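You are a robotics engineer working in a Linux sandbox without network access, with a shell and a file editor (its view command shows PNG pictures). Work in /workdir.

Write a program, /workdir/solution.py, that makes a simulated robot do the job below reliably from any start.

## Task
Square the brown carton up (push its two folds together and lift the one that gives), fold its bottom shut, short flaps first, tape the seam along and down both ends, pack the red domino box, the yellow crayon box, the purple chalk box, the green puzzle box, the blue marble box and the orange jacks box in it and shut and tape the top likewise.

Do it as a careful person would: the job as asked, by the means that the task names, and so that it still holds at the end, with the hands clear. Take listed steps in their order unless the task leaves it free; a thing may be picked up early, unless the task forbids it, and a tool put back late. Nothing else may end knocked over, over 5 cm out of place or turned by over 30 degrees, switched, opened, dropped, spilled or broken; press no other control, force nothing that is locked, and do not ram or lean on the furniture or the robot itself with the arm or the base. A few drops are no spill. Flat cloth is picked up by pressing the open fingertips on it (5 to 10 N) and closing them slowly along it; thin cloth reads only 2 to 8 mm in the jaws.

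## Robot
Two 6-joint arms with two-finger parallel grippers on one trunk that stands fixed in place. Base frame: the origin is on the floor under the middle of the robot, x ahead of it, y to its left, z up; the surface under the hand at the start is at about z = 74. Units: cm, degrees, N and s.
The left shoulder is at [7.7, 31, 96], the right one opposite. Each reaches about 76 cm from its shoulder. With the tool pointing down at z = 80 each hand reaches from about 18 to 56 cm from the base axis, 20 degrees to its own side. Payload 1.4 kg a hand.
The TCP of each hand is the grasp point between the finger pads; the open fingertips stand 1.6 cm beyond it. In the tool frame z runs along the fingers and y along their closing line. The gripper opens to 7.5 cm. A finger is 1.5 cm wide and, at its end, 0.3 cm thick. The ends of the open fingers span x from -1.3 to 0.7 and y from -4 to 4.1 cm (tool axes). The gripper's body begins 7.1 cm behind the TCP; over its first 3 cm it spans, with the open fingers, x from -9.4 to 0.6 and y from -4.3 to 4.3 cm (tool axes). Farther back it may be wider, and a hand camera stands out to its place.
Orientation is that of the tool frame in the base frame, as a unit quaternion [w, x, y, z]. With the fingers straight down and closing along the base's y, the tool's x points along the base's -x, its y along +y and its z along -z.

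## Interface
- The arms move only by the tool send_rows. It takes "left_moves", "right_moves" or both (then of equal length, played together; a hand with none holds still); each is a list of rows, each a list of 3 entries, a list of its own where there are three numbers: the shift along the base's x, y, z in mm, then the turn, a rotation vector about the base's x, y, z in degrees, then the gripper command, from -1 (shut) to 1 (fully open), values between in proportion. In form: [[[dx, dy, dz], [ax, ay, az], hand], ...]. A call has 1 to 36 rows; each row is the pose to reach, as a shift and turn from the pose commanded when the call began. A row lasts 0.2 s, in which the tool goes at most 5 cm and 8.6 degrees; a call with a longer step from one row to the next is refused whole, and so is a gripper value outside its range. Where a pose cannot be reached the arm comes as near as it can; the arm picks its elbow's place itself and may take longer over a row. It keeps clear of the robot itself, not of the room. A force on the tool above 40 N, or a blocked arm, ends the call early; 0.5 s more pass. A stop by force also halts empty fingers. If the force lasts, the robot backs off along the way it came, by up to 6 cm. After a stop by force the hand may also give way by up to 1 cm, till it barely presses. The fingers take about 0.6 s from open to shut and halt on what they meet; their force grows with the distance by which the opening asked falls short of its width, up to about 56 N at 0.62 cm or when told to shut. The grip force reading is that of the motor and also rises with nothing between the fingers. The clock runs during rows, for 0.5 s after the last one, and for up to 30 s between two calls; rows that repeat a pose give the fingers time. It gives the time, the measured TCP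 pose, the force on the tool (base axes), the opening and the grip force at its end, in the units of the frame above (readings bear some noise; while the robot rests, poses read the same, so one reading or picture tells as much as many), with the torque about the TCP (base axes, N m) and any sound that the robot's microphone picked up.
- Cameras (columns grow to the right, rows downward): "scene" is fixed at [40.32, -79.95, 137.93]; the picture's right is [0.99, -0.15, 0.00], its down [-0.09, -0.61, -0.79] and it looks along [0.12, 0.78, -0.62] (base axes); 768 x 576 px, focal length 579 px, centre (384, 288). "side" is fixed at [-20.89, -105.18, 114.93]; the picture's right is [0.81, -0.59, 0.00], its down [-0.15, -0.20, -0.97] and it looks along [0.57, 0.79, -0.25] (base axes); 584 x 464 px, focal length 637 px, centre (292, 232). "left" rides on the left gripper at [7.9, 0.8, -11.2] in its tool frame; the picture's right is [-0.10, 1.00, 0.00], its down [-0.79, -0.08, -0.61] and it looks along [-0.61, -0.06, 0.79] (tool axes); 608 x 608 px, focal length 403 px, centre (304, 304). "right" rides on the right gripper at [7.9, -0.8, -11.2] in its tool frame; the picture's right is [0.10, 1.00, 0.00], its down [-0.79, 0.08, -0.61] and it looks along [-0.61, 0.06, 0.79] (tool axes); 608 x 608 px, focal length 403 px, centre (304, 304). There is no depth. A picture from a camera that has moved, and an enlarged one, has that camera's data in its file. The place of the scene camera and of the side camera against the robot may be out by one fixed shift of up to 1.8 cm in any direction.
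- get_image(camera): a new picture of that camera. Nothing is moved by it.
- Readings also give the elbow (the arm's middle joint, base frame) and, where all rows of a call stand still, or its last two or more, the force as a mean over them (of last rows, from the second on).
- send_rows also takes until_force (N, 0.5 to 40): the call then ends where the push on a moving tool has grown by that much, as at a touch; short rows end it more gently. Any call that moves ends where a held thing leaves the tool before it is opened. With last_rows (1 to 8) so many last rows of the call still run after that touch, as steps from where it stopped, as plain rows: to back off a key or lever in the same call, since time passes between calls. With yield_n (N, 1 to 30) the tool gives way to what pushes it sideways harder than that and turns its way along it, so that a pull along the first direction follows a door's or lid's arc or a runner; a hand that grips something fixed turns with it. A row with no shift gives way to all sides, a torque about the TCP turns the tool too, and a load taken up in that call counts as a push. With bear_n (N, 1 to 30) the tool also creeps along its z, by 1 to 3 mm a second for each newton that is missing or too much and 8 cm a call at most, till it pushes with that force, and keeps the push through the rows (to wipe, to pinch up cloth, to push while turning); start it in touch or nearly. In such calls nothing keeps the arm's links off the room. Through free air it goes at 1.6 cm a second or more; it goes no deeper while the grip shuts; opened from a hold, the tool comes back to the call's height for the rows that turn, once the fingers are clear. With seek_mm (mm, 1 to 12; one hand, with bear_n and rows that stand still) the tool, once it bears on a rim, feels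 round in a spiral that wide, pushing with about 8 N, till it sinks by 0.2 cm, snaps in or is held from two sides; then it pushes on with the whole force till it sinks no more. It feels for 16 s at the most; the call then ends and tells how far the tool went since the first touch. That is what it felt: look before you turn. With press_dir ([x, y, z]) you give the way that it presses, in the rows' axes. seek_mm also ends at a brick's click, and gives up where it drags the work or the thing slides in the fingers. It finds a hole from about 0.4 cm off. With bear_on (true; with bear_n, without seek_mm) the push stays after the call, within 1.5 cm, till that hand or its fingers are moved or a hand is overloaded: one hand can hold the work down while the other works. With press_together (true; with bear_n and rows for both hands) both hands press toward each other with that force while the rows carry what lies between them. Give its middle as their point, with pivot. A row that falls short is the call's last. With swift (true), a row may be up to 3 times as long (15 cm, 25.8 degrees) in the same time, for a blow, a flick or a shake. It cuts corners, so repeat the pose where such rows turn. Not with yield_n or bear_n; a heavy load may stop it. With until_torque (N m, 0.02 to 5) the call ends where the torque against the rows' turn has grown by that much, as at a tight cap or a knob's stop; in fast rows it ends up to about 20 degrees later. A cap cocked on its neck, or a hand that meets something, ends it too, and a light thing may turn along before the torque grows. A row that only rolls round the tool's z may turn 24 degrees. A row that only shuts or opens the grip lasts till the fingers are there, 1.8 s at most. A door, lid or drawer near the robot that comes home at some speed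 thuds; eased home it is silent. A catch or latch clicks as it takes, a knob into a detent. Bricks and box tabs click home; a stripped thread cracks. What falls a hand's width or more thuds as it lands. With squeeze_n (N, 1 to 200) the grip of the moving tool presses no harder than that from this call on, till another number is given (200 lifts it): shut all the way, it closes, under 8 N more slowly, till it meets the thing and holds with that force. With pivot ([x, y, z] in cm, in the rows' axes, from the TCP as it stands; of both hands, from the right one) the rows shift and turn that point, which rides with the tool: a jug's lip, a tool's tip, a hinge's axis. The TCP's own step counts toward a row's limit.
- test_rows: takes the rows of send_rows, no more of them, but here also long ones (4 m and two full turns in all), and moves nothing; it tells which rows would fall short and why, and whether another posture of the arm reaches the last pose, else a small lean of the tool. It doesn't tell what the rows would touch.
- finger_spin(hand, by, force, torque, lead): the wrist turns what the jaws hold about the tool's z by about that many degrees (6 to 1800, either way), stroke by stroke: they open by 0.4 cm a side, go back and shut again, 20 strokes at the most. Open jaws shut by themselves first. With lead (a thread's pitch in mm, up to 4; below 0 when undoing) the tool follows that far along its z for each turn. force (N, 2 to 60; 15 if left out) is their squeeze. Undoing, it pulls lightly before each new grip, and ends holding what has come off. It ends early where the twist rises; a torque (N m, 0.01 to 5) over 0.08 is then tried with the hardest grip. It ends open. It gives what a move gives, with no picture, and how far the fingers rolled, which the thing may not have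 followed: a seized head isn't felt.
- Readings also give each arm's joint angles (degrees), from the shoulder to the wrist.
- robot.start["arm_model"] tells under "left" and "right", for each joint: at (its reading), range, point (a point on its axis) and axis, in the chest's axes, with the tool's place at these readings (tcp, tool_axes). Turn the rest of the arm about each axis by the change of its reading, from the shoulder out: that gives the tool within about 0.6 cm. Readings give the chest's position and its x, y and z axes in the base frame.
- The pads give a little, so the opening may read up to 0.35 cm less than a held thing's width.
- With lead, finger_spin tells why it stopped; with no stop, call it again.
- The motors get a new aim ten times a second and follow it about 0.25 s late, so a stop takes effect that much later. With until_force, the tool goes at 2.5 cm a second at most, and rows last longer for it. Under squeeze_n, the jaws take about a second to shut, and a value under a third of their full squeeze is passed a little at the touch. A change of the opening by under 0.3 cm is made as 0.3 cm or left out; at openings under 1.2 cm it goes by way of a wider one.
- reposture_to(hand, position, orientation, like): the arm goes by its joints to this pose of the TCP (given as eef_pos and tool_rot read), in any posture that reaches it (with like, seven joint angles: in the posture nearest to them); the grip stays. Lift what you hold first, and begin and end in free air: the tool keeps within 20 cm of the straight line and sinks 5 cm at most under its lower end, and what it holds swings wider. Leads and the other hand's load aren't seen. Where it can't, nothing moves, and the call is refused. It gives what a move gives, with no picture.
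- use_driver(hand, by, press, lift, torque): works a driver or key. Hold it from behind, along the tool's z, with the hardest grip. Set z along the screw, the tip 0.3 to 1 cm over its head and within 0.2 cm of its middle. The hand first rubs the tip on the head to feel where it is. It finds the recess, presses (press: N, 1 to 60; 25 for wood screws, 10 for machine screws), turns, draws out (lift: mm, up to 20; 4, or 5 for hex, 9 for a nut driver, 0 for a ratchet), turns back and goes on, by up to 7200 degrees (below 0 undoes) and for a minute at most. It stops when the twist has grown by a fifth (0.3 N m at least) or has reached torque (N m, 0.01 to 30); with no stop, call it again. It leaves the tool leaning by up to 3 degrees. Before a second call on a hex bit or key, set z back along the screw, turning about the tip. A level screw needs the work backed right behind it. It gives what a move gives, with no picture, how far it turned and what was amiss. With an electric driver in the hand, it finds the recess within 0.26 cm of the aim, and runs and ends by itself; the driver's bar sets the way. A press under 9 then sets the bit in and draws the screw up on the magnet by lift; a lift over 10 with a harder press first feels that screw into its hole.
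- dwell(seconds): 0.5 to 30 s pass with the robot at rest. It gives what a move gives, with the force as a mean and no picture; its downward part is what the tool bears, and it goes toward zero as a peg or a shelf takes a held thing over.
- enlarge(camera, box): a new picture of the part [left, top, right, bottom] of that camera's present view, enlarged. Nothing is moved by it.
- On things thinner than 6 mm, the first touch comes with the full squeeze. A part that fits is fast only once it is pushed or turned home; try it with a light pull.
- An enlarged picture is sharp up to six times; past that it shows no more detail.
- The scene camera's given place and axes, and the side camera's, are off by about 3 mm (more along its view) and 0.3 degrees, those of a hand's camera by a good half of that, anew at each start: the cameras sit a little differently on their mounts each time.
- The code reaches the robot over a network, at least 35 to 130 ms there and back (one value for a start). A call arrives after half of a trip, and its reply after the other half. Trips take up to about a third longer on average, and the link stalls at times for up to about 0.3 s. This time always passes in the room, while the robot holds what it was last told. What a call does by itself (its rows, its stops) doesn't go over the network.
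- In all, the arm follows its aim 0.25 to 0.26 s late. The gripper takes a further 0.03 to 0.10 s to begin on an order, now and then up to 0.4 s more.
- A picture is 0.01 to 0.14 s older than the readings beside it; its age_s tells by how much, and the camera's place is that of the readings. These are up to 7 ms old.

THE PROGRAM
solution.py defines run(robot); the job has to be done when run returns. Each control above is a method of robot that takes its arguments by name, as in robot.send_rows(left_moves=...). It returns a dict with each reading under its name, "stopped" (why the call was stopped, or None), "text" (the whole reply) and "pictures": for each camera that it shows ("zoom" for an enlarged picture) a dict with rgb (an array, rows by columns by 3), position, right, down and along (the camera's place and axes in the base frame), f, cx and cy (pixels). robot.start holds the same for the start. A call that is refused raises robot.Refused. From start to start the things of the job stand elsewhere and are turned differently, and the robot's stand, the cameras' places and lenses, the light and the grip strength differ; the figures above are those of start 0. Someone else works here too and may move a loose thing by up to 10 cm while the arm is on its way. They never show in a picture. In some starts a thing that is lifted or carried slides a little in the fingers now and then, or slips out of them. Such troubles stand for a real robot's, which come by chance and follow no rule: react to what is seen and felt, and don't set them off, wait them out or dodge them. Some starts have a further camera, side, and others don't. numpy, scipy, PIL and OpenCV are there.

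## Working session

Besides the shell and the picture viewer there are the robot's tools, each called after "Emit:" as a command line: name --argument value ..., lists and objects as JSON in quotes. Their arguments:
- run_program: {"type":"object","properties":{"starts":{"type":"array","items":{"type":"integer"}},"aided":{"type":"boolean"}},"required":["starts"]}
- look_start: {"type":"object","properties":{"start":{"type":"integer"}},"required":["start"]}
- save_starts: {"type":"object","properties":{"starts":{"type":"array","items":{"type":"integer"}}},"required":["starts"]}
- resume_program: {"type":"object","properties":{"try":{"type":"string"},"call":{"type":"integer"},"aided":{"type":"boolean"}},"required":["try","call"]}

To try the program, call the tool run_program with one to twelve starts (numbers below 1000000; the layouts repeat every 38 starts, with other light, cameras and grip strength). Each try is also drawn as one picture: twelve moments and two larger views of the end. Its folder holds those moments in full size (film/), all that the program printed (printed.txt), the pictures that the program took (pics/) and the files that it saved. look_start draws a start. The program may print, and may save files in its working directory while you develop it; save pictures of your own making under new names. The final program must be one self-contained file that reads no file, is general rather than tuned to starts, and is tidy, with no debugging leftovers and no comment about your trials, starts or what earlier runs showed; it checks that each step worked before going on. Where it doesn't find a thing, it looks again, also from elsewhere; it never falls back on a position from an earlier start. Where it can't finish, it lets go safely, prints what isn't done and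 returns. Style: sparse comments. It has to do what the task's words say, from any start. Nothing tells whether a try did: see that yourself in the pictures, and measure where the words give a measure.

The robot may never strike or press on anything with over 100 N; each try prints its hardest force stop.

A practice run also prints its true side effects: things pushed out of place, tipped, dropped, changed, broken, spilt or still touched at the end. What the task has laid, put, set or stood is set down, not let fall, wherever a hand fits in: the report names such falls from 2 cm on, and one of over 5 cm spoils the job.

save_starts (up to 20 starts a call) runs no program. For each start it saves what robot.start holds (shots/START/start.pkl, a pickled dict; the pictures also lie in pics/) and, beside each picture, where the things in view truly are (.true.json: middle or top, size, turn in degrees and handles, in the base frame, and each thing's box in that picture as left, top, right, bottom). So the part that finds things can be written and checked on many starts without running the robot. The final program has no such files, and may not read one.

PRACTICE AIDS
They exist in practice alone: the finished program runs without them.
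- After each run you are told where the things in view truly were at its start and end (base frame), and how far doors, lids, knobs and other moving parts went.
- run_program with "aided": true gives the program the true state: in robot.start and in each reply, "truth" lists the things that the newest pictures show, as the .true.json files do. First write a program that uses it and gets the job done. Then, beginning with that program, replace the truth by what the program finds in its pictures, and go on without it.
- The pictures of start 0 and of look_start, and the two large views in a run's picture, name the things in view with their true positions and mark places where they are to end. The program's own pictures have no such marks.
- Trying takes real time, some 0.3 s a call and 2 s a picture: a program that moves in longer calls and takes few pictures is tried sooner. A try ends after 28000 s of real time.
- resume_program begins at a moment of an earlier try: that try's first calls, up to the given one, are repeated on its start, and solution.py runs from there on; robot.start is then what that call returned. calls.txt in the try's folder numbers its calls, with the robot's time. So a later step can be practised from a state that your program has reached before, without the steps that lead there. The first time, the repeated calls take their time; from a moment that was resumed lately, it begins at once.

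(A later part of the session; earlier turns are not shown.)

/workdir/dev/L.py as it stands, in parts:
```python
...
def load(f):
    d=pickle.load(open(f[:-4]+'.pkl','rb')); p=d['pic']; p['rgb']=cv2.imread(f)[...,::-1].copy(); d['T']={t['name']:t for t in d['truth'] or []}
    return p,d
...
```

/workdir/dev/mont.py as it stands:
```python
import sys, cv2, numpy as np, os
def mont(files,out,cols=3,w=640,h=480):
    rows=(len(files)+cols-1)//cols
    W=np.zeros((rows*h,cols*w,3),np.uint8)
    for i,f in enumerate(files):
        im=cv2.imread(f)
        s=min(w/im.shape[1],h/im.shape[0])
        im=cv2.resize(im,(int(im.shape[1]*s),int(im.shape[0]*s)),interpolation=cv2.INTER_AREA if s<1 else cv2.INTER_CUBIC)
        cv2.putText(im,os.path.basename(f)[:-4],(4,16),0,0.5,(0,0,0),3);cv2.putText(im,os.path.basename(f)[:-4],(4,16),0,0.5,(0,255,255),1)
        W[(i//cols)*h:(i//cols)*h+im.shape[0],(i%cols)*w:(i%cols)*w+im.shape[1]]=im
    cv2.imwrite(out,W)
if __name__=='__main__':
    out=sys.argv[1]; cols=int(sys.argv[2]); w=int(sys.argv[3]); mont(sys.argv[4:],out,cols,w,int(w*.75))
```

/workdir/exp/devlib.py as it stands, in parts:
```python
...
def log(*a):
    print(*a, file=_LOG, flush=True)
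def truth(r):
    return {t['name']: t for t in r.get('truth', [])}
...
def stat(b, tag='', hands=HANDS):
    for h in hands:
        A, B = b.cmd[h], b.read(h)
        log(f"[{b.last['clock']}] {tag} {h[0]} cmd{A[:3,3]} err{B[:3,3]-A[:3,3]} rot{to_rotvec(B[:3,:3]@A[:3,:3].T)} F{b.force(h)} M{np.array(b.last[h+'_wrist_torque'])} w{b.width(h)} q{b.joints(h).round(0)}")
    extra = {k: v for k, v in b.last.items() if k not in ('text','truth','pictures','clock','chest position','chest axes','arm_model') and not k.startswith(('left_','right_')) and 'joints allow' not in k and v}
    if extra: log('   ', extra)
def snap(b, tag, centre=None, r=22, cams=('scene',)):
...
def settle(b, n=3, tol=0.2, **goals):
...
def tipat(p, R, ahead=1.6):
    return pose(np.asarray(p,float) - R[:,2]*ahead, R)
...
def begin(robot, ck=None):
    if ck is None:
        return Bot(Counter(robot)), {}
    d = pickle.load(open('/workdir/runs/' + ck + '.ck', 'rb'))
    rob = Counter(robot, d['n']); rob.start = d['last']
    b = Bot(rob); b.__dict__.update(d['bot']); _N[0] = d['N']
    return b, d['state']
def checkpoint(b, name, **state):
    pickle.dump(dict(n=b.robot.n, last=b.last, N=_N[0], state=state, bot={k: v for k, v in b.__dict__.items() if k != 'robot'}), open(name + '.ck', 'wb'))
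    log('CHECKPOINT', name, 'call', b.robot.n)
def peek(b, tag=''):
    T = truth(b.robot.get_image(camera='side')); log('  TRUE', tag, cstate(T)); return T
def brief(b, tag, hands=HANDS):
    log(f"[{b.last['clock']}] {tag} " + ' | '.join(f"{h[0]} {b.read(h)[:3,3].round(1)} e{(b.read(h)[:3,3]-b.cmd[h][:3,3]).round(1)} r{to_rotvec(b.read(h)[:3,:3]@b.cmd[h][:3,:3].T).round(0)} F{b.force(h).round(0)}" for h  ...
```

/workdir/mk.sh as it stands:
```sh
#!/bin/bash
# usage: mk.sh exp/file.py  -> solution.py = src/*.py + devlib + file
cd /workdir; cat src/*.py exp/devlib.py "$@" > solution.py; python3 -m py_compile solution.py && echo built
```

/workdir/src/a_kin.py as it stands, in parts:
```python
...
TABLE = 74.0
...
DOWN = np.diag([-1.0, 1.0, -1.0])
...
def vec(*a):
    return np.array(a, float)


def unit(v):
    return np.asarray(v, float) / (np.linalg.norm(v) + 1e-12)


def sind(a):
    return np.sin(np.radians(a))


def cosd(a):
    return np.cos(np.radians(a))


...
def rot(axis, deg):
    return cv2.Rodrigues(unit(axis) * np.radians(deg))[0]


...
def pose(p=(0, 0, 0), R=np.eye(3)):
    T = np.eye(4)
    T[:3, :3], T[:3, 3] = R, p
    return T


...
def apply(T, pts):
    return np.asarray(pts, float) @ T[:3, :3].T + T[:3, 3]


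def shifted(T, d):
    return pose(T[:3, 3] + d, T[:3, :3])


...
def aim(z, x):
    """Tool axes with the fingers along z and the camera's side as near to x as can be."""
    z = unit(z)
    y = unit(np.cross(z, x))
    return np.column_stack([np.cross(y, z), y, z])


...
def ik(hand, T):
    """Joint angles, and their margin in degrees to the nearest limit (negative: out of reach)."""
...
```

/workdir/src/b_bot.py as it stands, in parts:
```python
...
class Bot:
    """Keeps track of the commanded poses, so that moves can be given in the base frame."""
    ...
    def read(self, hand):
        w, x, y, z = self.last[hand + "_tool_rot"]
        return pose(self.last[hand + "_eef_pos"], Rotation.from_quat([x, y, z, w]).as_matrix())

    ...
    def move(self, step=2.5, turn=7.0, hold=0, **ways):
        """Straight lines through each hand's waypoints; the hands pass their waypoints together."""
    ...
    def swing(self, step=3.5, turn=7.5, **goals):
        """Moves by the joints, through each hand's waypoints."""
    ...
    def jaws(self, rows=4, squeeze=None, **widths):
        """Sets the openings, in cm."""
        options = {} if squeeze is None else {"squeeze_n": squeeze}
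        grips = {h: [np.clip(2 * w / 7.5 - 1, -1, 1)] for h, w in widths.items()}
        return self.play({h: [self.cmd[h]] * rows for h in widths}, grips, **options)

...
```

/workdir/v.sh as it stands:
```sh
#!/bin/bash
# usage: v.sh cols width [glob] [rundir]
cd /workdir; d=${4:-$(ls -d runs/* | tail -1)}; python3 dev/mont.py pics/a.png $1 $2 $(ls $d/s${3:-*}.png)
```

View /workdir/start0/pics/000_scene.png

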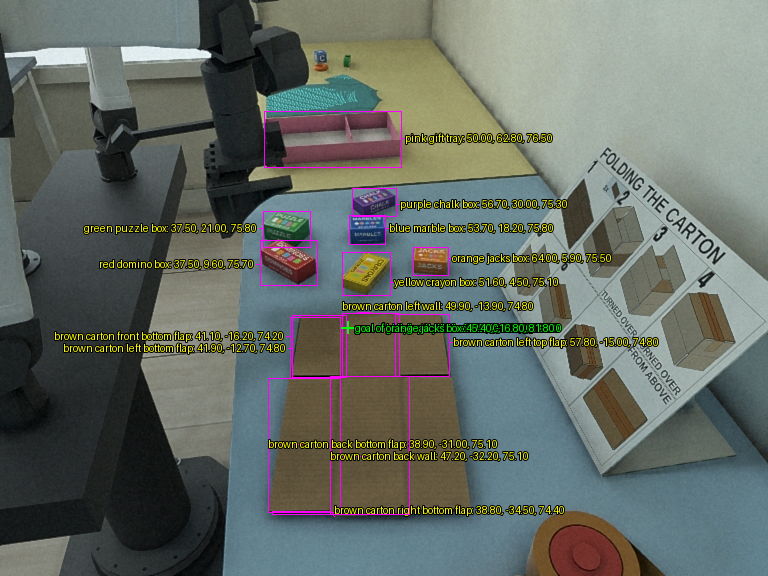

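```bash
cd /workdir && cat > exp/e4.py <<'EOF'
def run(robot):
    b,s=begin(robot,'010_start8/open')
    T=peek(b); c=T['brown carton']
    C=pose((*c['centre'][:2],TABLE),rot(Z,c['yaw'])); u,v=C[:3,0],C[:3,1]
    P=lambda a,bb,z: apply(C,(a,bb,z))
    for th in (30,40,50,60,70,80,90,100,110,120):
        lam=np.interp(th,[20,50,90,120],[-10,10,20,30])
        RR=aim(-Z*cosd(lam)-u*sind(lam), -v)
        fold=P(11+15*cosd(th),0,15*sind(th))
        extra=np.interp(th,[20,60,90],[5,2,1])
        b.move(right=tipat(fold-u*extra+RR[:,2]*2.5,RR),step=1); brief(b,f'th{th}'); T=peek(b)
        if th in (40,60,90,120): snap(b,f't{th}',P(5,0,8),r=20,cams=('side',))
        if th==90: checkpoint(b,'sq90',C=C)
    checkpoint(b,'sq120',C=C)
    b.move(right=shifted(b.cmd['right'],u*14+Z*8),step=1); brief(b,'rel'); peek(b)
    for i in range(3):
        b.robot.dwell(seconds=3); peek(b)
    snap(b,'end',P(5,0,8),r=20,cams=('side','scene'))
EOF
./mk.sh exp/e4.py
```

```text
built
```

Emit:
resume_program --try "010_start8" --call 38 --aided true

```text
start 8: the program ran to its end; ended at 72 s after 37 calls; force stops 0; side effects: post carton left is still touched; picture: runs/012_start8/film.png
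truly, at the start (base frame, cm): brown carton middle [43.2, -19.4, 74.2], turned -92.0 degrees; red domino box middle [41.5, 15.8, 75.7], turned -13.0 degrees; brown carton inside top [39.2, -19.3, 81.8], turned -92.0 degrees; yellow crayon box middle [42.1, 4.5, 75.1], turned 111.0 degrees; purple chalk box middle [69.0, 16.5, 75.3], turned -173.0 degrees; green puzzle box middle [57.2, 28.9, 75.8], turned 40.0 degrees; blue marble box middle [37.2, 27.4, 75.8], turned -57.0 degrees; orange jacks box middle [59.5, 2.6, 75.5], turned -144.0 degrees; brown carton left bottom flap middle [35.3, -15.7, 74.8], turned to 0.0 degrees (shut 90.0, open 0.0); brown carton front bottom flap middle [34.8, -19.1, 74.2], turned to 0.0 degrees (shut 90.0, open 0.0); brown carton left wall middle [43.3, -15.9, 74.8], turned to 2.0 degrees (shut 90.0, open 0.0); brown carton back bottom flap middle [34.3, -34.1, 75.1], turned to 0.0 degrees (shut 90.0, open 0.0); brown carton back wall middle [42.7, -34.4, 75.1], turned to 178.0 degrees (shut 90.0, open 0.0); brown carton left top flap middle [51.3, -16.2, 74.8], turned to 0.0 degrees (shut 90.0, open 0.0); brown carton front top flap middle [51.6, -19.7, 74.2], turned to 0.0 degrees (shut 90.0, open 0.0); brown carton right bottom flap middle [34.6, -37.7, 74.4], turned to -0.0 degrees (shut 90.0, open 0.0)
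truly, at the end (base frame, cm): brown carton middle [42.1, -15.7, 74.2], turned -96.0 degrees; red domino box middle [41.5, 15.8, 75.7], turned -13.0 degrees; brown carton inside top [38.2, -15.3, 81.8], turned -96.0 degrees; yellow crayon box middle [42.1, 4.5, 75.1], turned 111.0 degrees; purple chalk box middle [69.0, 16.5, 75.3], turned -173.0 degrees; green puzzle box middle [57.2, 28.9, 75.8], turned 40.0 degrees; blue marble box middle [37.2, 27.4, 75.8], turned -57.0 degrees; orange jacks box middle [59.5, 2.6, 75.5], turned -144.0 degrees; brown carton left wall middle [43.1, -6.0, 81.8], turned to 78.8 degrees (shut 90.0, open 0.0); brown carton back wall middle [41.8, -18.6, 89.3], turned to 101.2 degrees (shut 90.0, open 0.0); brown carton right wall middle [40.9, -28.3, 81.7], turned to 78.8 degrees (shut 90.0, open 0.0); brown carton left bottom flap middle [35.1, -5.2, 81.8], turned to 0.0 degrees (shut 90.0, open 0.0); brown carton front top flap middle [50.5, -16.5, 74.2], turned to -0.0 degrees (shut 90.0, open 0.0); brown carton right top flap middle [48.8, -29.0, 81.7], turned to -0.1 degrees (shut 90.0, open 0.0); brown carton back top flap middle [50.2, -19.4, 89.3], turned to 0.1 degrees (shut 90.0, open 0.0); brown carton right bottom flap middle [32.9, -27.5, 81.7], turned to -0.1 degrees (shut 90.0, open 0.0)
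truly, parts that move: brown carton left bottom flap turns from 90 (shut) to 0 (open) degrees: 0 at the start, 0 to 0 on the way, 0 at the end; brown carton front bottom flap turns from 90 (shut) to 0 (open) degrees: 0 at the start, 0 to 0 on the way, -0 at the end; brown carton left wall turns from 90 (shut) to 0 (open) degrees: 2 at the start, 2 to 135 on the way, 78.8 at the end; brown carton back bottom flap turns from 90 (shut) to 0 (open) degrees: 0 at the start, 0 to 0 on the way, 0 at the end; brown carton back wall turns from 90 (shut) to 0 (open) degrees: 178 at the start, 45 to 178 on the way, 101.2 at the end; brown carton left top flap turns from 90 (shut) to 0 (open) degrees: 0 at the start, 0 to 0 on the way, 0 at the end; brown carton front top flap turns from 90 (shut) to 0 (open) degrees: 0 at the start, 0 to 0 on the way, -0 at the end; brown carton right bottom flap turns from 90 (shut) to 0 (open) degrees: -0 at the start, -0.1 to -0 on the way, -0.1 at the end
```

```bash
cd /workdir && cut -c1-190 runs/012_start8/log.txt && ./v.sh 3 500
```

```text
  TRUE  [43.0, -14.1, 74.2] yaw -93.0 tilt 0 rw=21.3 lw=21.3 ltf=0.0 rtf=-0.1 bw=158.7 rbf=-0.1 lbf=0.0 ftf=0.0
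[43.0] th30 l [45.6 -3.5 75.8] e[1.9 3.  1.8] r[2. 0. 3.] F[ 0. 11.  8.] | r [ 41.9 -38.7  81.3] e[-0.1 -4.9  0.7] r[-13.   1.  -2.] F[  5. -10.   2.] 
  TRUE  [43.0, -14.2, 74.2] yaw -94.0 tilt 0 rw=24.5 lw=24.5 ltf=0.0 rtf=-0.1 bw=155.5 rbf=-0.1 lbf=0.0 ftf=0.0
[44.4] th40 l [45.6 -3.5 75.8] e[2.  2.9 1.8] r[2. 0. 3.] F[ 1. 12.  9.] | r [ 41.8 -38.   82.7] e[-0.2 -5.  -0.1] r[-12.   1.  -1.] F[-0. -9.  2.] 
  TRUE  [43.0, -14.2, 74.2] yaw -94.0 tilt 0 rw=31.1 lw=31.1 ltf=0.0 rtf=-0.1 bw=148.9 rbf=-0.1 lbf=0.0 ftf=0.0
  TRUE t40 [43.0, -14.2, 74.2] yaw -94.0 tilt 0 rw=31.2 lw=31.2 ltf=0.0 rtf=-0.1 bw=148.8 rbf=-0.1 lbf=0.0 ftf=0.0
[46.0] th50 l [45.7 -3.5 75.8] e[2.1 2.9 1.7] r[ 1. -0.  3.] F[-0. 13.  8.] | r [ 41.9 -37.   84.3] e[-0.1 -5.2 -0.3] r[-13.   0.  -1.] F[-1. -9.  3.] 
  TRUE  [42.9, -14.2, 74.2] yaw -94.0 tilt 0 lw=38.8 rw=38.8 ltf=0.0 rtf=-0.1 bw=141.2 rbf=-0.1 lbf=0.0 ftf=0.0
[47.3] th60 l [45.8 -3.5 75.8] e[2.1 2.9 1.7] r[ 1. -0.  3.] F[ 0. 12.  8.] | r [ 42.1 -35.6  86. ] e[-0.  -5.2 -0.1] r[-11.  -0.  -1.] F[-1. -9.  4.] 
  TRUE  [42.9, -14.3, 74.2] yaw -94.0 tilt 0 lw=47.8 rw=47.8 ltf=0.0 rtf=-0.1 bw=132.2 rbf=-0.1 lbf=0.0 ftf=0.0
  TRUE t60 [42.9, -14.3, 74.2] yaw -94.0 tilt 0 lw=47.9 rw=47.9 ltf=0.0 rtf=-0.1 bw=132.1 rbf=-0.1 lbf=0.0 ftf=0.0
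[48.7] th70 l [45.8 -3.5 75.8] e[2.1 2.9 1.7] r[ 2. -0.  3.] F[ 0. 12.  9.] | r [ 42.2 -33.2  87.9] e[-0.  -4.9  0.7] r[-10.  -1.  -0.] F[-1. -9.  7.] 
  TRUE  [42.9, -14.3, 74.3] yaw -94.0 tilt 0 lw=60.8 rw=60.8 ltf=0.0 rtf=-0.1 bw=119.2 rbf=-0.1 lbf=0.0 ftf=0.0
[50.1] th80 l [45.8 -3.5 75.8] e[2.1 2.9 1.7] r[ 2. -0.  3.] F[ 1. 12. 10.] | r [ 42.7 -27.3  88.5] e[ 0.3 -1.2  0.6] r[-3. -1. -0.] F[-0. -2.  2.] 
  TRUE  [42.9, -14.4, 74.3] yaw -93.0 tilt 1 rw=85.8 lw=85.8 ltf=0.0 rtf=-0.1 rbf=-0.1 bw=94.2 lbf=0.0 ftf=0.0
[51.5] th90 l [45.8 -3.5 75.8] e[2.1 2.9 1.7] r[ 2. -0.  3.] F[-0. 11.  8.] | r [ 42.6 -25.2  88.7] e[ 0.1 -1.4  0.5] r[-3. -1.  0.] F[-2. -2.  2.] 
  TRUE  [42.8, -14.4, 74.4] yaw -94.0 tilt 1 rw=95.1 lw=95.1 ltf=0.0 rtf=-0.1 rbf=-0.1 bw=84.9 lbf=0.0 ftf=0.0
  TRUE t90 [42.8, -14.4, 74.4] yaw -94.0 tilt 1 rw=95.2 lw=95.2 ltf=0.0 rtf=-0.1 rbf=-0.1 bw=84.8 lbf=0.0 ftf=0.0
CHECKPOINT sq90 call 57
[52.9] th100 l [45.8 -3.5 75.8] e[2.1 2.9 1.7] r[ 2. -0.  3.] F[ 0. 11.  8.] | r [ 42.7 -23.6  88.5] e[ 0.1 -2.4  0.5] r[-4. -1. -0.] F[-0. -5.  3.] 
  TRUE  [42.8, -14.9, 74.5] yaw -93.0 tilt 1 rw=104.9 lw=104.9 ltf=0.0 rtf=-0.1 rbf=-0.1 lbf=0.0 bw=75.1 ftf=0.0
[54.3] th110 l [45.8 -3.5 75.8] e[2.1 2.9 1.7] r[ 2. -0.  3.] F[ 0. 12.  9.] | r [ 42.6 -21.8  87.4] e[-0.1 -3.3  0.1] r[-7. -0. -0.] F[ 0. -7.  2.] 
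  TRUE  [42.5, -17.5, 75.5] yaw -94.0 tilt 3 rw=127.4 lw=127.4 ltf=0.0 rtf=-0.1 rbf=-0.1 lbf=0.0 bw=52.6 ftf=0.0
[55.6] th120 l [45.8 -3.5 75.8] e[2.1 2.9 1.7] r[ 2. -0.  3.] F[-0. 13.  7.] | r [ 42.7 -20.7  86.5] e[-0.2 -4.5  0.3] r[-9.  0. -1.] F[  1. -12.   8.] 
  TRUE  [42.3, -17.4, 75.6] yaw -94.0 tilt 7 rw=135.0 lw=135.0 ltf=0.0 rtf=-0.1 rbf=-0.1 bw=45.0 lbf=0.0 ftf=-0.0
  TRUE t120 [42.3, -17.4, 75.6] yaw -94.0 tilt 7 rw=135.0 lw=135.0 ltf=0.0 rtf=-0.1 rbf=-0.1 bw=45.0 lbf=0.0 ftf=-0.0
CHECKPOINT sq120 call 64
[59.9] rel l [45.8 -4.1 75.9] e[2.2 2.3 1.8] r[ 1. -1.  3.] F[1. 9. 8.] | r [ 42.1 -30.   93.7] e[-0.1  0.2 -0.5] r[-1.  0. -0.] F[-4.  2. -1.] 
  TRUE  [42.1, -15.5, 74.2] yaw -96.0 tilt 0 lw=80.6 ltf=0.0 rw=80.6 bw=99.4 lbf=0.0 rtf=-0.1 ftf=-0.0 btf=0.1
  TRUE  [42.1, -15.5, 74.2] yaw -96.0 tilt 0 lw=80.5 ltf=0.0 rw=80.5 bw=99.5 lbf=0.0 ftf=-0.0 rtf=-0.1 btf=0.1
  TRUE  [42.1, -15.6, 74.2] yaw -96.0 tilt 0 lw=79.5 ltf=0.0 rw=79.5 bw=100.5 lbf=0.0 ftf=-0.0 rtf=-0.1 btf=0.1
  TRUE  [42.1, -15.7, 74.2] yaw -96.0 tilt 0 lw=78.8 ltf=0.0 bw=101.2 rw=78.8 lbf=0.0 ftf=-0.0 rtf=-0.1 btf=0.1
  TRUE end [42.1, -15.7, 74.2] yaw -96.0 tilt 0 lw=78.8 ltf=0.0 bw=101.2 rw=78.8 lbf=0.0 ftf=-0.0 rtf=-0.1 btf=0.1
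```

View /workdir/pics/a.png

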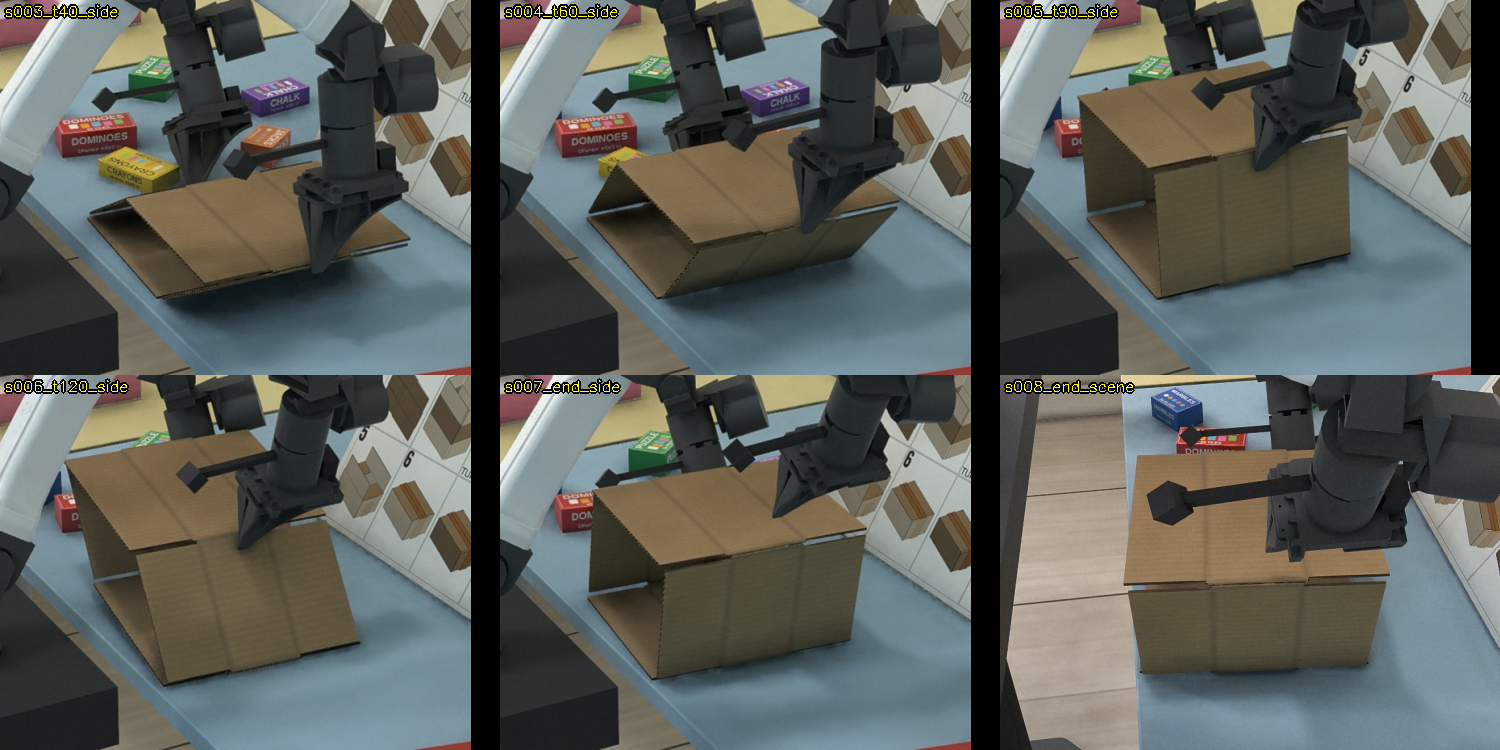

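```bash
cd /workdir && cat >> exp/devlib.py <<'EOF'
def flaps(T):
    return {''.join(w[0] for w in k.split()[2:]): t['now'] for k, t in T.items() if k.startswith('brown carton') and 'now' in t}
EOF
cat > exp/e5.py <<'EOF'
def run(robot):
    b,s=begin(robot,'012_start8/sq120')
    C=s['C']; u,v=C[:3,0],C[:3,1]
    b.move(right=shifted(b.cmd['right'],u*14+Z*8),step=1)
    b.move(left=[shifted(b.cmd['left'],-u*5+Z*3),shifted(b.cmd['left'],-u*5+Z*22)])
    for i in range(5):
        T=peek(b); b.robot.dwell(seconds=12)
    T=peek(b); c=T['brown carton']; th=flaps(T)['lw']
    C=pose((*c['centre'][:2],TABLE),rot(Z,c['yaw'])); u,v=C[:3,0],C[:3,1]
    P=lambda a,bb,z: apply(C,(a,bb,z))
    RL=aim(-Z*cosd(25)+unit(vec(1,-1,0))*sind(25), -unit(vec(1,-1,0)))
    top=15*sind(th)+.4; sh=15*cosd(th)
    b.swing(left=tipat(P(-5+sh,1,top+4),RL))
    b.move(left=tipat(P(-5+sh,1,top-1.2),RL),step=.7); brief(b,'press'); peek(b)
    b.move(left=tipat(P(-5,1,14),RL),step=.7); brief(b,'square'); T=peek(b)
    c=T['brown carton']; C=pose((*c['centre'][:2],TABLE),rot(Z,c['yaw'])); u,v=C[:3,0],C[:3,1]
    checkpoint(b,'held',C=C)
    snap(b,'held',P(0,0,8),r=20,cams=('side',))
    # fold the right bottom flap, hinge at (11,-4.55)
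    RR=aim(-Z*cosd(60)+v*sind(60), Z)
    def at(ang,r=5.5,off=.8): return P(11-r*sind(ang)+off*cosd(ang),-4.55-r*cosd(ang)-off*sind(ang),6)
    b.swing(right=tipat(P(18,-12,14),RR)); b.move(right=tipat(at(0,off=3),RR))
    for top in (45,90,130,165):
        b.move(right=[tipat(at(a),RR) for a in np.arange(0,top+1,15)],step=1); brief(b,f'fold{top}'); peek(b)
        snap(b,f'f{top}',P(0,0,8),r=20,cams=('side',))
        b.move(right=[tipat(at(a),RR) for a in np.arange(top,-1,-15)]+[tipat(at(0,off=3),RR)],step=1.5); peek(b,'rel')
        b.robot.dwell(seconds=10); peek(b,'10s')
    snap(b,'end',P(0,0,8),r=20,cams=('side',))
EOF
./mk.sh exp/e5.py
```

```text
built
```

Emit:
resume_program --try "012_start8" --call 64 --aided true

```text
start 8: the program ran to its end; ended at 190 s after 51 calls; force stops 0; side effects: post carton back bottom is still touched; picture: runs/013_start8/film.png
truly, at the start (base frame, cm): brown carton middle [43.2, -19.4, 74.2], turned -92.0 degrees; red domino box middle [41.5, 15.8, 75.7], turned -13.0 degrees; brown carton inside top [39.2, -19.3, 81.8], turned -92.0 degrees; yellow crayon box middle [42.1, 4.5, 75.1], turned 111.0 degrees; purple chalk box middle [69.0, 16.5, 75.3], turned -173.0 degrees; green puzzle box middle [57.2, 28.9, 75.8], turned 40.0 degrees; blue marble box middle [37.2, 27.4, 75.8], turned -57.0 degrees; orange jacks box middle [59.5, 2.6, 75.5], turned -144.0 degrees; brown carton left bottom flap middle [35.3, -15.7, 74.8], turned to 0.0 degrees (shut 90.0, open 0.0); brown carton front bottom flap middle [34.8, -19.1, 74.2], turned to 0.0 degrees (shut 90.0, open 0.0); brown carton left wall middle [43.3, -15.9, 74.8], turned to 2.0 degrees (shut 90.0, open 0.0); brown carton back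 bottom flap middle [34.3, -34.1, 75.1], turned to 0.0 degrees (shut 90.0, open 0.0); brown carton back wall middle [42.7, -34.4, 75.1], turned to 178.0 degrees (shut 90.0, open 0.0); brown carton left top flap middle [51.3, -16.2, 74.8], turned to 0.0 degrees (shut 90.0, open 0.0); brown carton front top flap middle [51.6, -19.7, 74.2], turned to 0.0 degrees (shut 90.0, open 0.0); brown carton right bottom flap middle [34.6, -37.7, 74.4], turned to -0.0 degrees (shut 90.0, open 0.0)
truly, at the end (base frame, cm): brown carton middle [43.8, -8.4, 74.2], turned -96.0 degrees; red domino box middle [41.6, 16.2, 75.7], turned -9.0 degrees; brown carton inside top [39.9, -8.0, 81.8], turned -96.0 degrees; yellow crayon box middle [42.7, 8.2, 75.1], turned 108.0 degrees; purple chalk box middle [69.0, 16.5, 75.3], turned -173.0 degrees; green puzzle box middle [57.2, 28.9, 75.8], turned 40.0 degrees; blue marble box middle [37.2, 27.4, 75.8], turned -57.0 degrees; orange jacks box middle [59.6, 2.7, 75.5], turned -144.0 degrees; brown carton back bottom flap middle [34.3, -18.8, 84.3], turned to 1.7 degrees (shut 90.0, open 0.0); brown carton right bottom flap middle [34.1, -24.3, 79.1], turned to -0.1 degrees (shut 90.0, open 0.0); brown carton back wall middle [42.7, -19.7, 84.4], turned to 138.9 degrees (shut 90.0, open 0.0); brown carton left wall middle [44.4, -3.0, 79.4], turned to 41.1 degrees (shut 90.0, open 0.0); brown carton right wall middle [42.1, -25.1, 79.2], turned to 41.1 degrees (shut 90.0, open 0.0); brown carton left bottom flap middle [36.4, -2.2, 79.4], turned to 0.0 degrees (shut 90.0, open 0.0); brown carton back top flap middle [51.0, -20.5, 84.4], turned to 0.1 degrees (shut 90.0, open 0.0); brown carton left top flap middle [52.3, -3.8, 79.4],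 turned to 0.0 degrees (shut 90.0, open 0.0)
truly, parts that move: brown carton left bottom flap turns from 90 (shut) to 0 (open) degrees: 0 at the start, 0 to 0 on the way, 0 at the end; brown carton front bottom flap turns from 90 (shut) to 0 (open) degrees: 0 at the start, 0 to 0.2 on the way, 0.2 at the end; brown carton left wall turns from 90 (shut) to 0 (open) degrees: 2 at the start, 2 to 135 on the way, 41.1 at the end; brown carton back bottom flap turns from 90 (shut) to 0 (open) degrees: 0 at the start, 0 to 2.7 on the way, 1.7 at the end; brown carton back wall turns from 90 (shut) to 0 (open) degrees: 178 at the start, 45 to 178 on the way, 138.9 at the end; brown carton left top flap turns from 90 (shut) to 0 (open) degrees: 0 at the start, 0 to 0 on the way, 0 at the end; brown carton front top flap turns from 90 (shut) to 0 (open) degrees: 0 at the start, 0 to 0 on the way, 0 at the end; brown carton right bottom flap turns from 90 (shut) to 0 (open) degrees: -0 at the start, -0.1 to -0 on the way, -0.1 at the end
```

```bash
cd /workdir && cut -c1-170 runs/013_start8/log.txt && ./v.sh 3 500
```

```text
  TRUE  [42.1, -15.7, 74.2] yaw -95.0 tilt 0 rw=80.4 bw=99.6 lw=80.4 rtf=-0.1 btf=0.1 ltf=0.0 rbf=-0.1 bbf=0.1
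  TRUE  [42.1, -15.7, 74.2] yaw -95.0 tilt 0 rw=80.4 bw=99.6 lw=80.4 rtf=-0.1 btf=0.1 ltf=0.0 rbf=-0.1 lbf=0.0
  TRUE  [42.1, -15.7, 74.2] yaw -95.0 tilt 0 rw=80.4 bw=99.6 lw=80.4 rtf=-0.1 btf=0.1 ltf=0.0 rbf=-0.1 bbf=0.1
  TRUE  [42.1, -15.7, 74.2] yaw -95.0 tilt 0 rw=80.4 bw=99.6 lw=80.4 rtf=-0.1 btf=0.1 ltf=0.0 rbf=-0.1 bbf=0.1
  TRUE  [42.1, -15.7, 74.2] yaw -95.0 tilt 0 rw=80.4 bw=99.6 lw=80.4 rtf=-0.1 btf=0.1 ltf=0.0 rbf=-0.1 bbf=0.1
  TRUE  [42.1, -15.7, 74.2] yaw -95.0 tilt 0 rw=80.4 bw=99.6 lw=80.4 rtf=-0.1 btf=0.1 ltf=0.0 rbf=-0.1 bbf=0.1
[130.6] press l [ 42.3 -13.8  89.8] e[-0.5 -1.   0.4] r[-2.  0. -1.] F[ 3. -5.  2.] | r [ 42.2 -30.2  94.1] e[ 0.  -0.1 -0.1] r[-1.  0. -0.] F[-1.  0. -1.] 
  TRUE  [43.4, -11.7, 74.2] yaw -96.0 tilt 0 bw=124.8 bbf=0.1 lw=55.2 btf=0.1 lbf=0.0 rw=55.2 ltf=0.0 rtf=-0.1
[132.1] square l [ 42.5 -11.3  89.2] e[-0.6 -1.  -0.3] r[-1.  1. -0.] F[ 5. -8.  3.] | r [ 42.2 -30.2  94.1] e[ 0.  -0.1 -0.1] r[-1.  0. -0.] F[-0. -0. -2.] 
  TRUE  [43.6, -8.8, 74.2] yaw -95.0 tilt 0 bw=128.2 bbf=0.1 lw=51.8 btf=0.1 lbf=0.0 ltf=0.0 rw=51.8 fbf=0.2
CHECKPOINT held call 82
  TRUE held [43.6, -8.8, 74.2] yaw -95.0 tilt 0 bw=128.2 bbf=0.1 lw=51.8 btf=0.1 lbf=0.0 ltf=0.0 rw=51.8 fbf=0.2 rtf=-0.1
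[139.7] fold45 l [ 42.6 -11.1  89.1] e[-0.4 -0.8 -0.3] r[-1.  0. -0.] F[ 5. -8.  2.] | r [ 33.8 -24.6  88.7] e[0. 0. 0.] r[0. 0. 0.] F[ 1. -1.  3.] 
  TRUE  [43.6, -8.8, 74.2] yaw -95.0 tilt 0 bbf=0.1 bw=128.5 rbf=-0.1 lw=51.5 rw=51.5 btf=0.1 lbf=0.0 ltf=0.0 fbf=0.2
  TRUE f45 [43.6, -8.8, 74.2] yaw -95.0 tilt 0 bbf=0.1 bw=128.5 rbf=-0.1 lw=51.5 rw=51.5 btf=0.1 lbf=0.0 ltf=0.0 fbf=0.2
  TRUE rel [43.8, -8.4, 74.2] yaw -96.0 tilt 0 bbf=2.6 rbf=-0.1 bw=129.9 lw=50.1 rw=50.1 btf=0.1 lbf=0.0 ltf=0.0 fbf=0.2
  TRUE 10s [43.8, -8.4, 74.2] yaw -96.0 tilt 0 bbf=2.0 rbf=-0.1 bw=130.1 lw=49.9 rw=49.9 btf=0.1 lbf=0.0 ltf=0.0 fbf=0.2
[152.8] fold90 l [ 42.9 -10.7  89. ] e[-0.2 -0.4 -0.4] r[-1.  0. -0.] F[ 4. -4.  1.] | r [ 33.5 -22.4  87.2] e[0. 0. 0.] r[0. 0. 0.] F[1. 0. 3.] 
  TRUE  [43.8, -8.4, 74.2] yaw -96.0 tilt 0 bbf=1.9 rbf=-0.1 bw=132.9 lw=47.1 rw=47.1 btf=0.1 lbf=0.0 ltf=0.0 fbf=0.2
  TRUE f90 [43.8, -8.4, 74.2] yaw -96.0 tilt 0 bbf=1.9 rbf=-0.1 bw=132.9 lw=47.1 rw=47.1 btf=0.1 lbf=0.0 ltf=0.0 fbf=0.2
  TRUE rel [43.8, -8.4, 74.2] yaw -96.0 tilt 0 bbf=1.8 rbf=-0.1 bw=136.4 lw=43.6 rw=43.6 lbf=0.0 btf=0.1 ltf=0.0 fbf=0.2
  TRUE 10s [43.8, -8.4, 74.2] yaw -96.0 tilt 0 bbf=1.7 rbf=-0.1 bw=136.5 lw=43.5 rw=43.5 lbf=0.0 btf=0.1 ltf=0.0 fbf=0.2
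[165.5] fold130 l [ 42.9 -10.6  89. ] e[-0.2 -0.3 -0.4] r[-0.  0. -0.] F[ 3. -4.  1.] | r [ 33.3 -21.5  86.4] e[0. 0. 0.] r[0. 0. 0.] F[ 1. -1.  3.] 
  TRUE  [43.8, -8.4, 74.2] yaw -96.0 tilt 0 bbf=1.7 rbf=-0.1 bw=137.0 lw=43.0 rw=43.0 lbf=0.0 btf=0.1 ltf=0.0 fbf=0.2
  TRUE f130 [43.8, -8.4, 74.2] yaw -96.0 tilt 0 bbf=1.7 rbf=-0.1 bw=137.0 lw=43.0 rw=43.0 lbf=0.0 btf=0.1 ltf=0.0 fbf=0.2
  TRUE rel [43.8, -8.4, 74.2] yaw -96.0 tilt 0 bbf=1.7 rbf=-0.1 bw=137.8 lw=42.2 rw=42.2 lbf=0.0 btf=0.1 ltf=0.0 fbf=0.2
  TRUE 10s [43.8, -8.4, 74.2] yaw -96.0 tilt 0 bbf=1.7 rbf=-0.1 bw=137.8 lw=42.2 rw=42.2 lbf=0.0 btf=0.1 ltf=0.0 fbf=0.2
[178.4] fold165 l [ 42.9 -10.6  89. ] e[-0.2 -0.2 -0.4] r[-0.  0. -0.] F[ 2. -4.  1.] | r [ 33.2 -21.3  86.2] e[0. 0. 0.] r[0. 0. 0.] F[ 0. -1.  2.] 
  TRUE  [43.8, -8.4, 74.2] yaw -96.0 tilt 0 bbf=1.7 rbf=-0.1 bw=138.4 lw=41.6 rw=41.6 lbf=0.0 btf=0.1 ltf=0.0 fbf=0.2
  TRUE f165 [43.8, -8.4, 74.2] yaw -96.0 tilt 0 bbf=1.7 rbf=-0.1 bw=138.4 lw=41.6 rw=41.6 lbf=0.0 btf=0.1 ltf=0.0 fbf=0.2
  TRUE rel [43.8, -8.4, 74.2] yaw -96.0 tilt 0 bbf=1.7 rbf=-0.1 bw=138.9 lw=41.1 rw=41.1 lbf=0.0 btf=0.1 ltf=0.0 fbf=0.2
  TRUE 10s [43.8, -8.4, 74.2] yaw -96.0 tilt 0 bbf=1.7 rbf=-0.1 bw=138.9 lw=41.1 rw=41.1 lbf=0.0 btf=0.1 ltf=0.0 fbf=0.2
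  TRUE end [43.8, -8.4, 74.2] yaw -96.0 tilt 0 bbf=1.7 rbf=-0.1 bw=138.9 lw=41.1 rw=41.1 lbf=0.0 btf=0.1 ltf=0.0
```

View /workdir/pics/a.png

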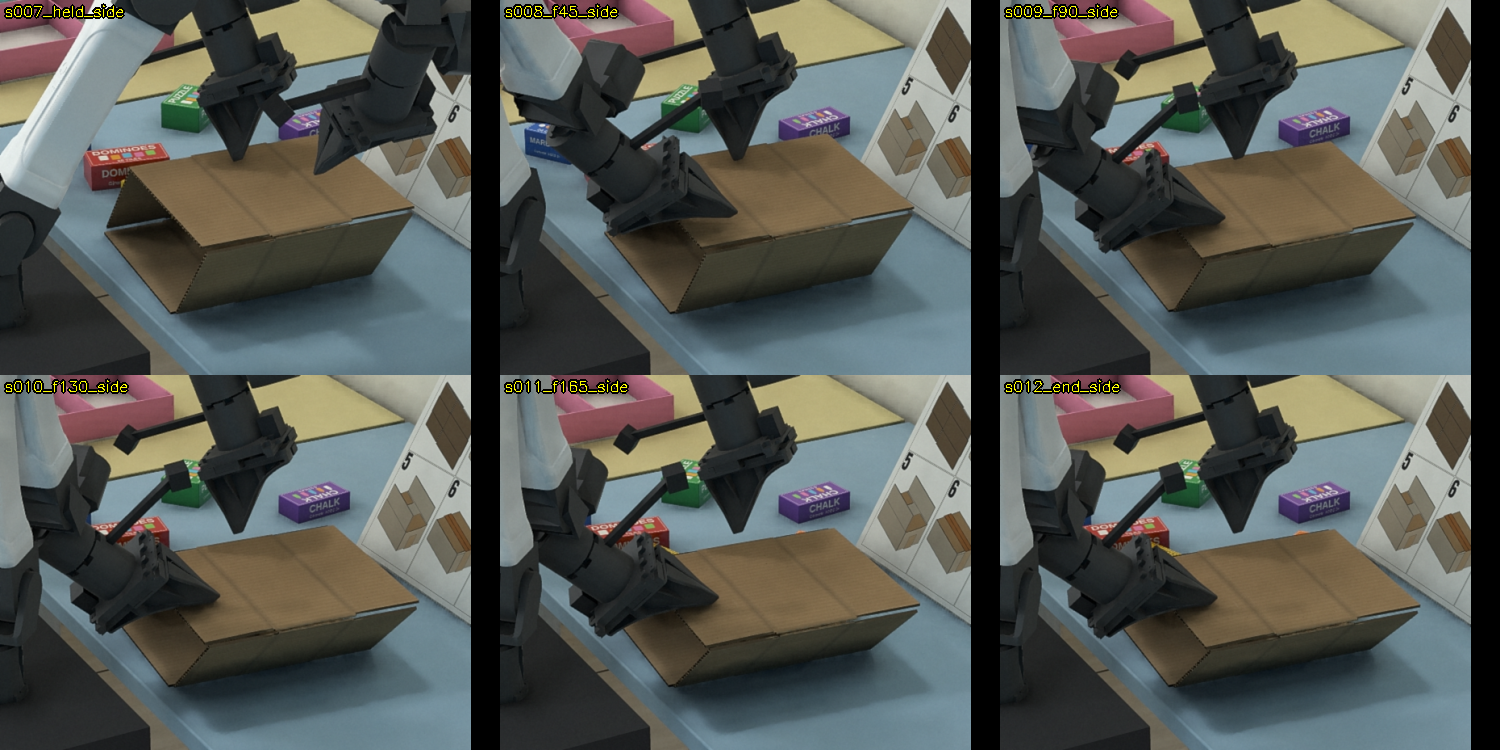

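```bash
cd /workdir && ls runs/006_start5 runs/007_start5 | head -70; cat exp/e1.py; python3 - <<'EOF'
exec(open('dev/L.py').read())
for f in sorted(glob.glob('runs/007_start5/s*.png'))[:20]:
    p,d=load(f)
    if 'red tape gun' in d['T']: print(d['T']['red tape gun']); break
EOF
```

```text
runs/006_start5:
film
film.png
log.txt
pics
printed.txt
solution.py

runs/007_start5:
calls.txt
film
film.png
log.txt
pics
printed.txt
s001_g_right.pkl
s001_g_right.png
s002_g_scene.pkl
s002_g_scene.png
s003_g_side.pkl
s003_g_side.png
s004_g_right.pkl
s004_g_right.png
s005_g_scene.pkl
s005_g_scene.png
s006_g_side.pkl
s006_g_side.png
s007_g_right.pkl
s007_g_right.png
s008_g_scene.pkl
s008_g_scene.png
s009_g_side.pkl
s009_g_side.png
s010_g_right.pkl
s010_g_right.png
s011_g_scene.pkl
s011_g_scene.png
s012_g_side.pkl
s012_g_side.png
s013_g_right.pkl
s013_g_right.png
s014_g_scene.pkl
s014_g_scene.png
s015_g_side.pkl
s015_g_side.png
solution.py
def run(robot):
    b=Bot(robot)
    for p,yaw,pitch,spin in [((40,-50,92),-30,0,0),((48,-53,88),-30,10,0),((56,-56,86),-27,30,0),((50,-50,86),-25,20,80),((50,-58,86),-33,25,-90)]:
        T=pose(p,rot(Z,yaw)@rot(Y,-pitch)@rot(Z,spin)@DOWN)
        log(ik('right',T))
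        if ik('right',T)[1]<0: continue
        log(b.swing(right=T)); stat(b,'',['right'])
        snap(b,'g',cams=('right',))
        snap(b,'g',centre=p+vec(0,0,3),r=18,cams=('scene','side'))
```

```bash
cd /workdir && python3 dev/mont.py pics/a.png 3 600 runs/007_start5/s001_g_right.png runs/007_start5/s004_g_right.png runs/007_start5/s010_g_right.png runs/007_start5/s013_g_right.png runs/007_start5/s002_g_scene.png runs/007_start5/s003_g_side.png; grep -h -A25 '"red tape gun"' shots/*/pics/*.true.json | head -40
```

```text
(no output)
```

View /workdir/pics/a.png

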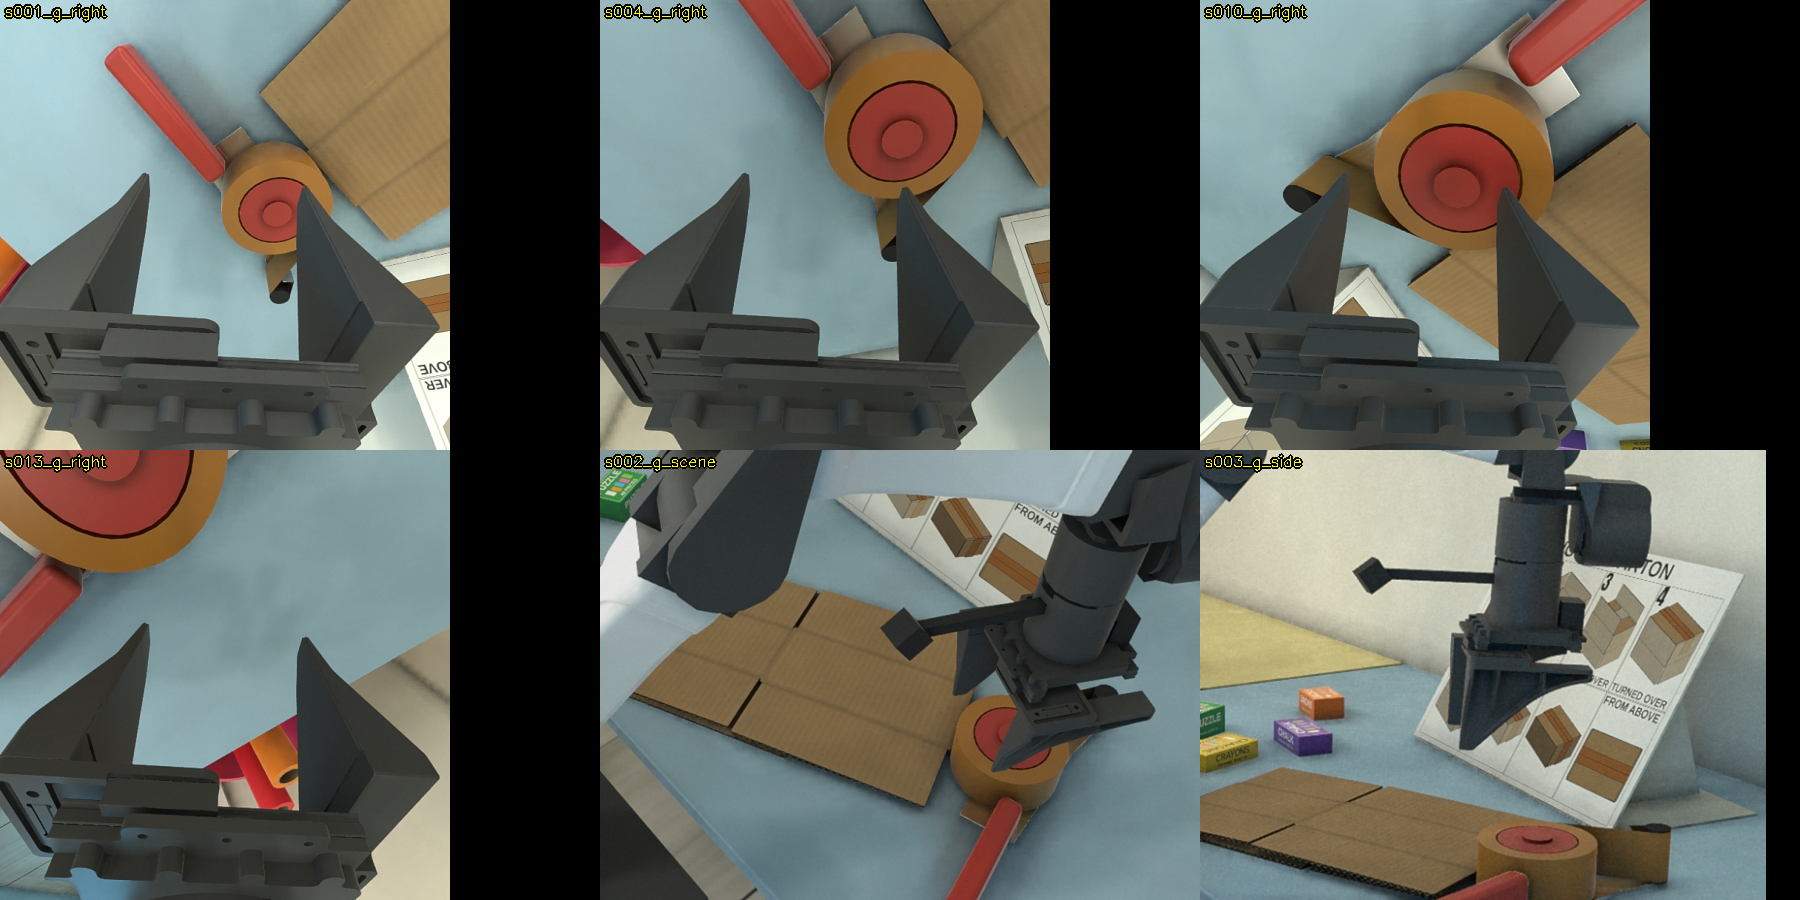

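```bash
cd /workdir && cat >> exp/devlib.py <<'EOF'
_play = Bot.play
def _checked(self, poses, grips=None, **o):
    for h, path in poses.items():
        ms = [ik(h, T) for T in path]; i = int(np.argmin([m[1] for m in ms]))
        if ms[i][1] < 0: log('  !! REACH', h, i, len(path), path[i][:3,3], ms[i][0].round(0), round(ms[i][1],1))
    why = _play(self, poses, grips, **o)
    if why: log('  !! STOP', why[:150])
    return why
Bot.play = _checked
EOF
cat > exp/e6.py <<'EOF'
def gun(b):
    r=b.robot.get_image(camera='right'); g=truth(r).get('red tape gun'); log('  GUN',g); return g
def run(robot):
    b,_=begin(robot)
    b.swing(right=pose((42,-52,93),rot(Z,-30)@DOWN))
    g=gun(b); G=pose((*g['centre'][:2],TABLE),rot(Z,g['yaw'])); G0=G
    hold=pose((-5,-2,2.3),DOWN)
    b.swing(right=shifted(G@hold,Z*7)); settle(b,right=shifted(G@hold,Z*7)); snap(b,'pre',cams=('right',))
    b.move(right=shifted(b.cmd['right'],-Z*7),step=1.5); b.jaws(right=0,rows=6); stat(b,'grip',['right'])
    b.move(right=shifted(b.cmd['right'],Z*10),step=1.5); stat(b,'lift',['right']); gun(b)
    snap(b,'lift',b.read('right')[:3,3],r=20,cams=('scene','side','right'))
    b.robot.dwell(seconds=10); gun(b)
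    checkpoint(b,'lifted',G0=G0)
EOF
./mk.sh exp/e6.py
```

```text
built
```

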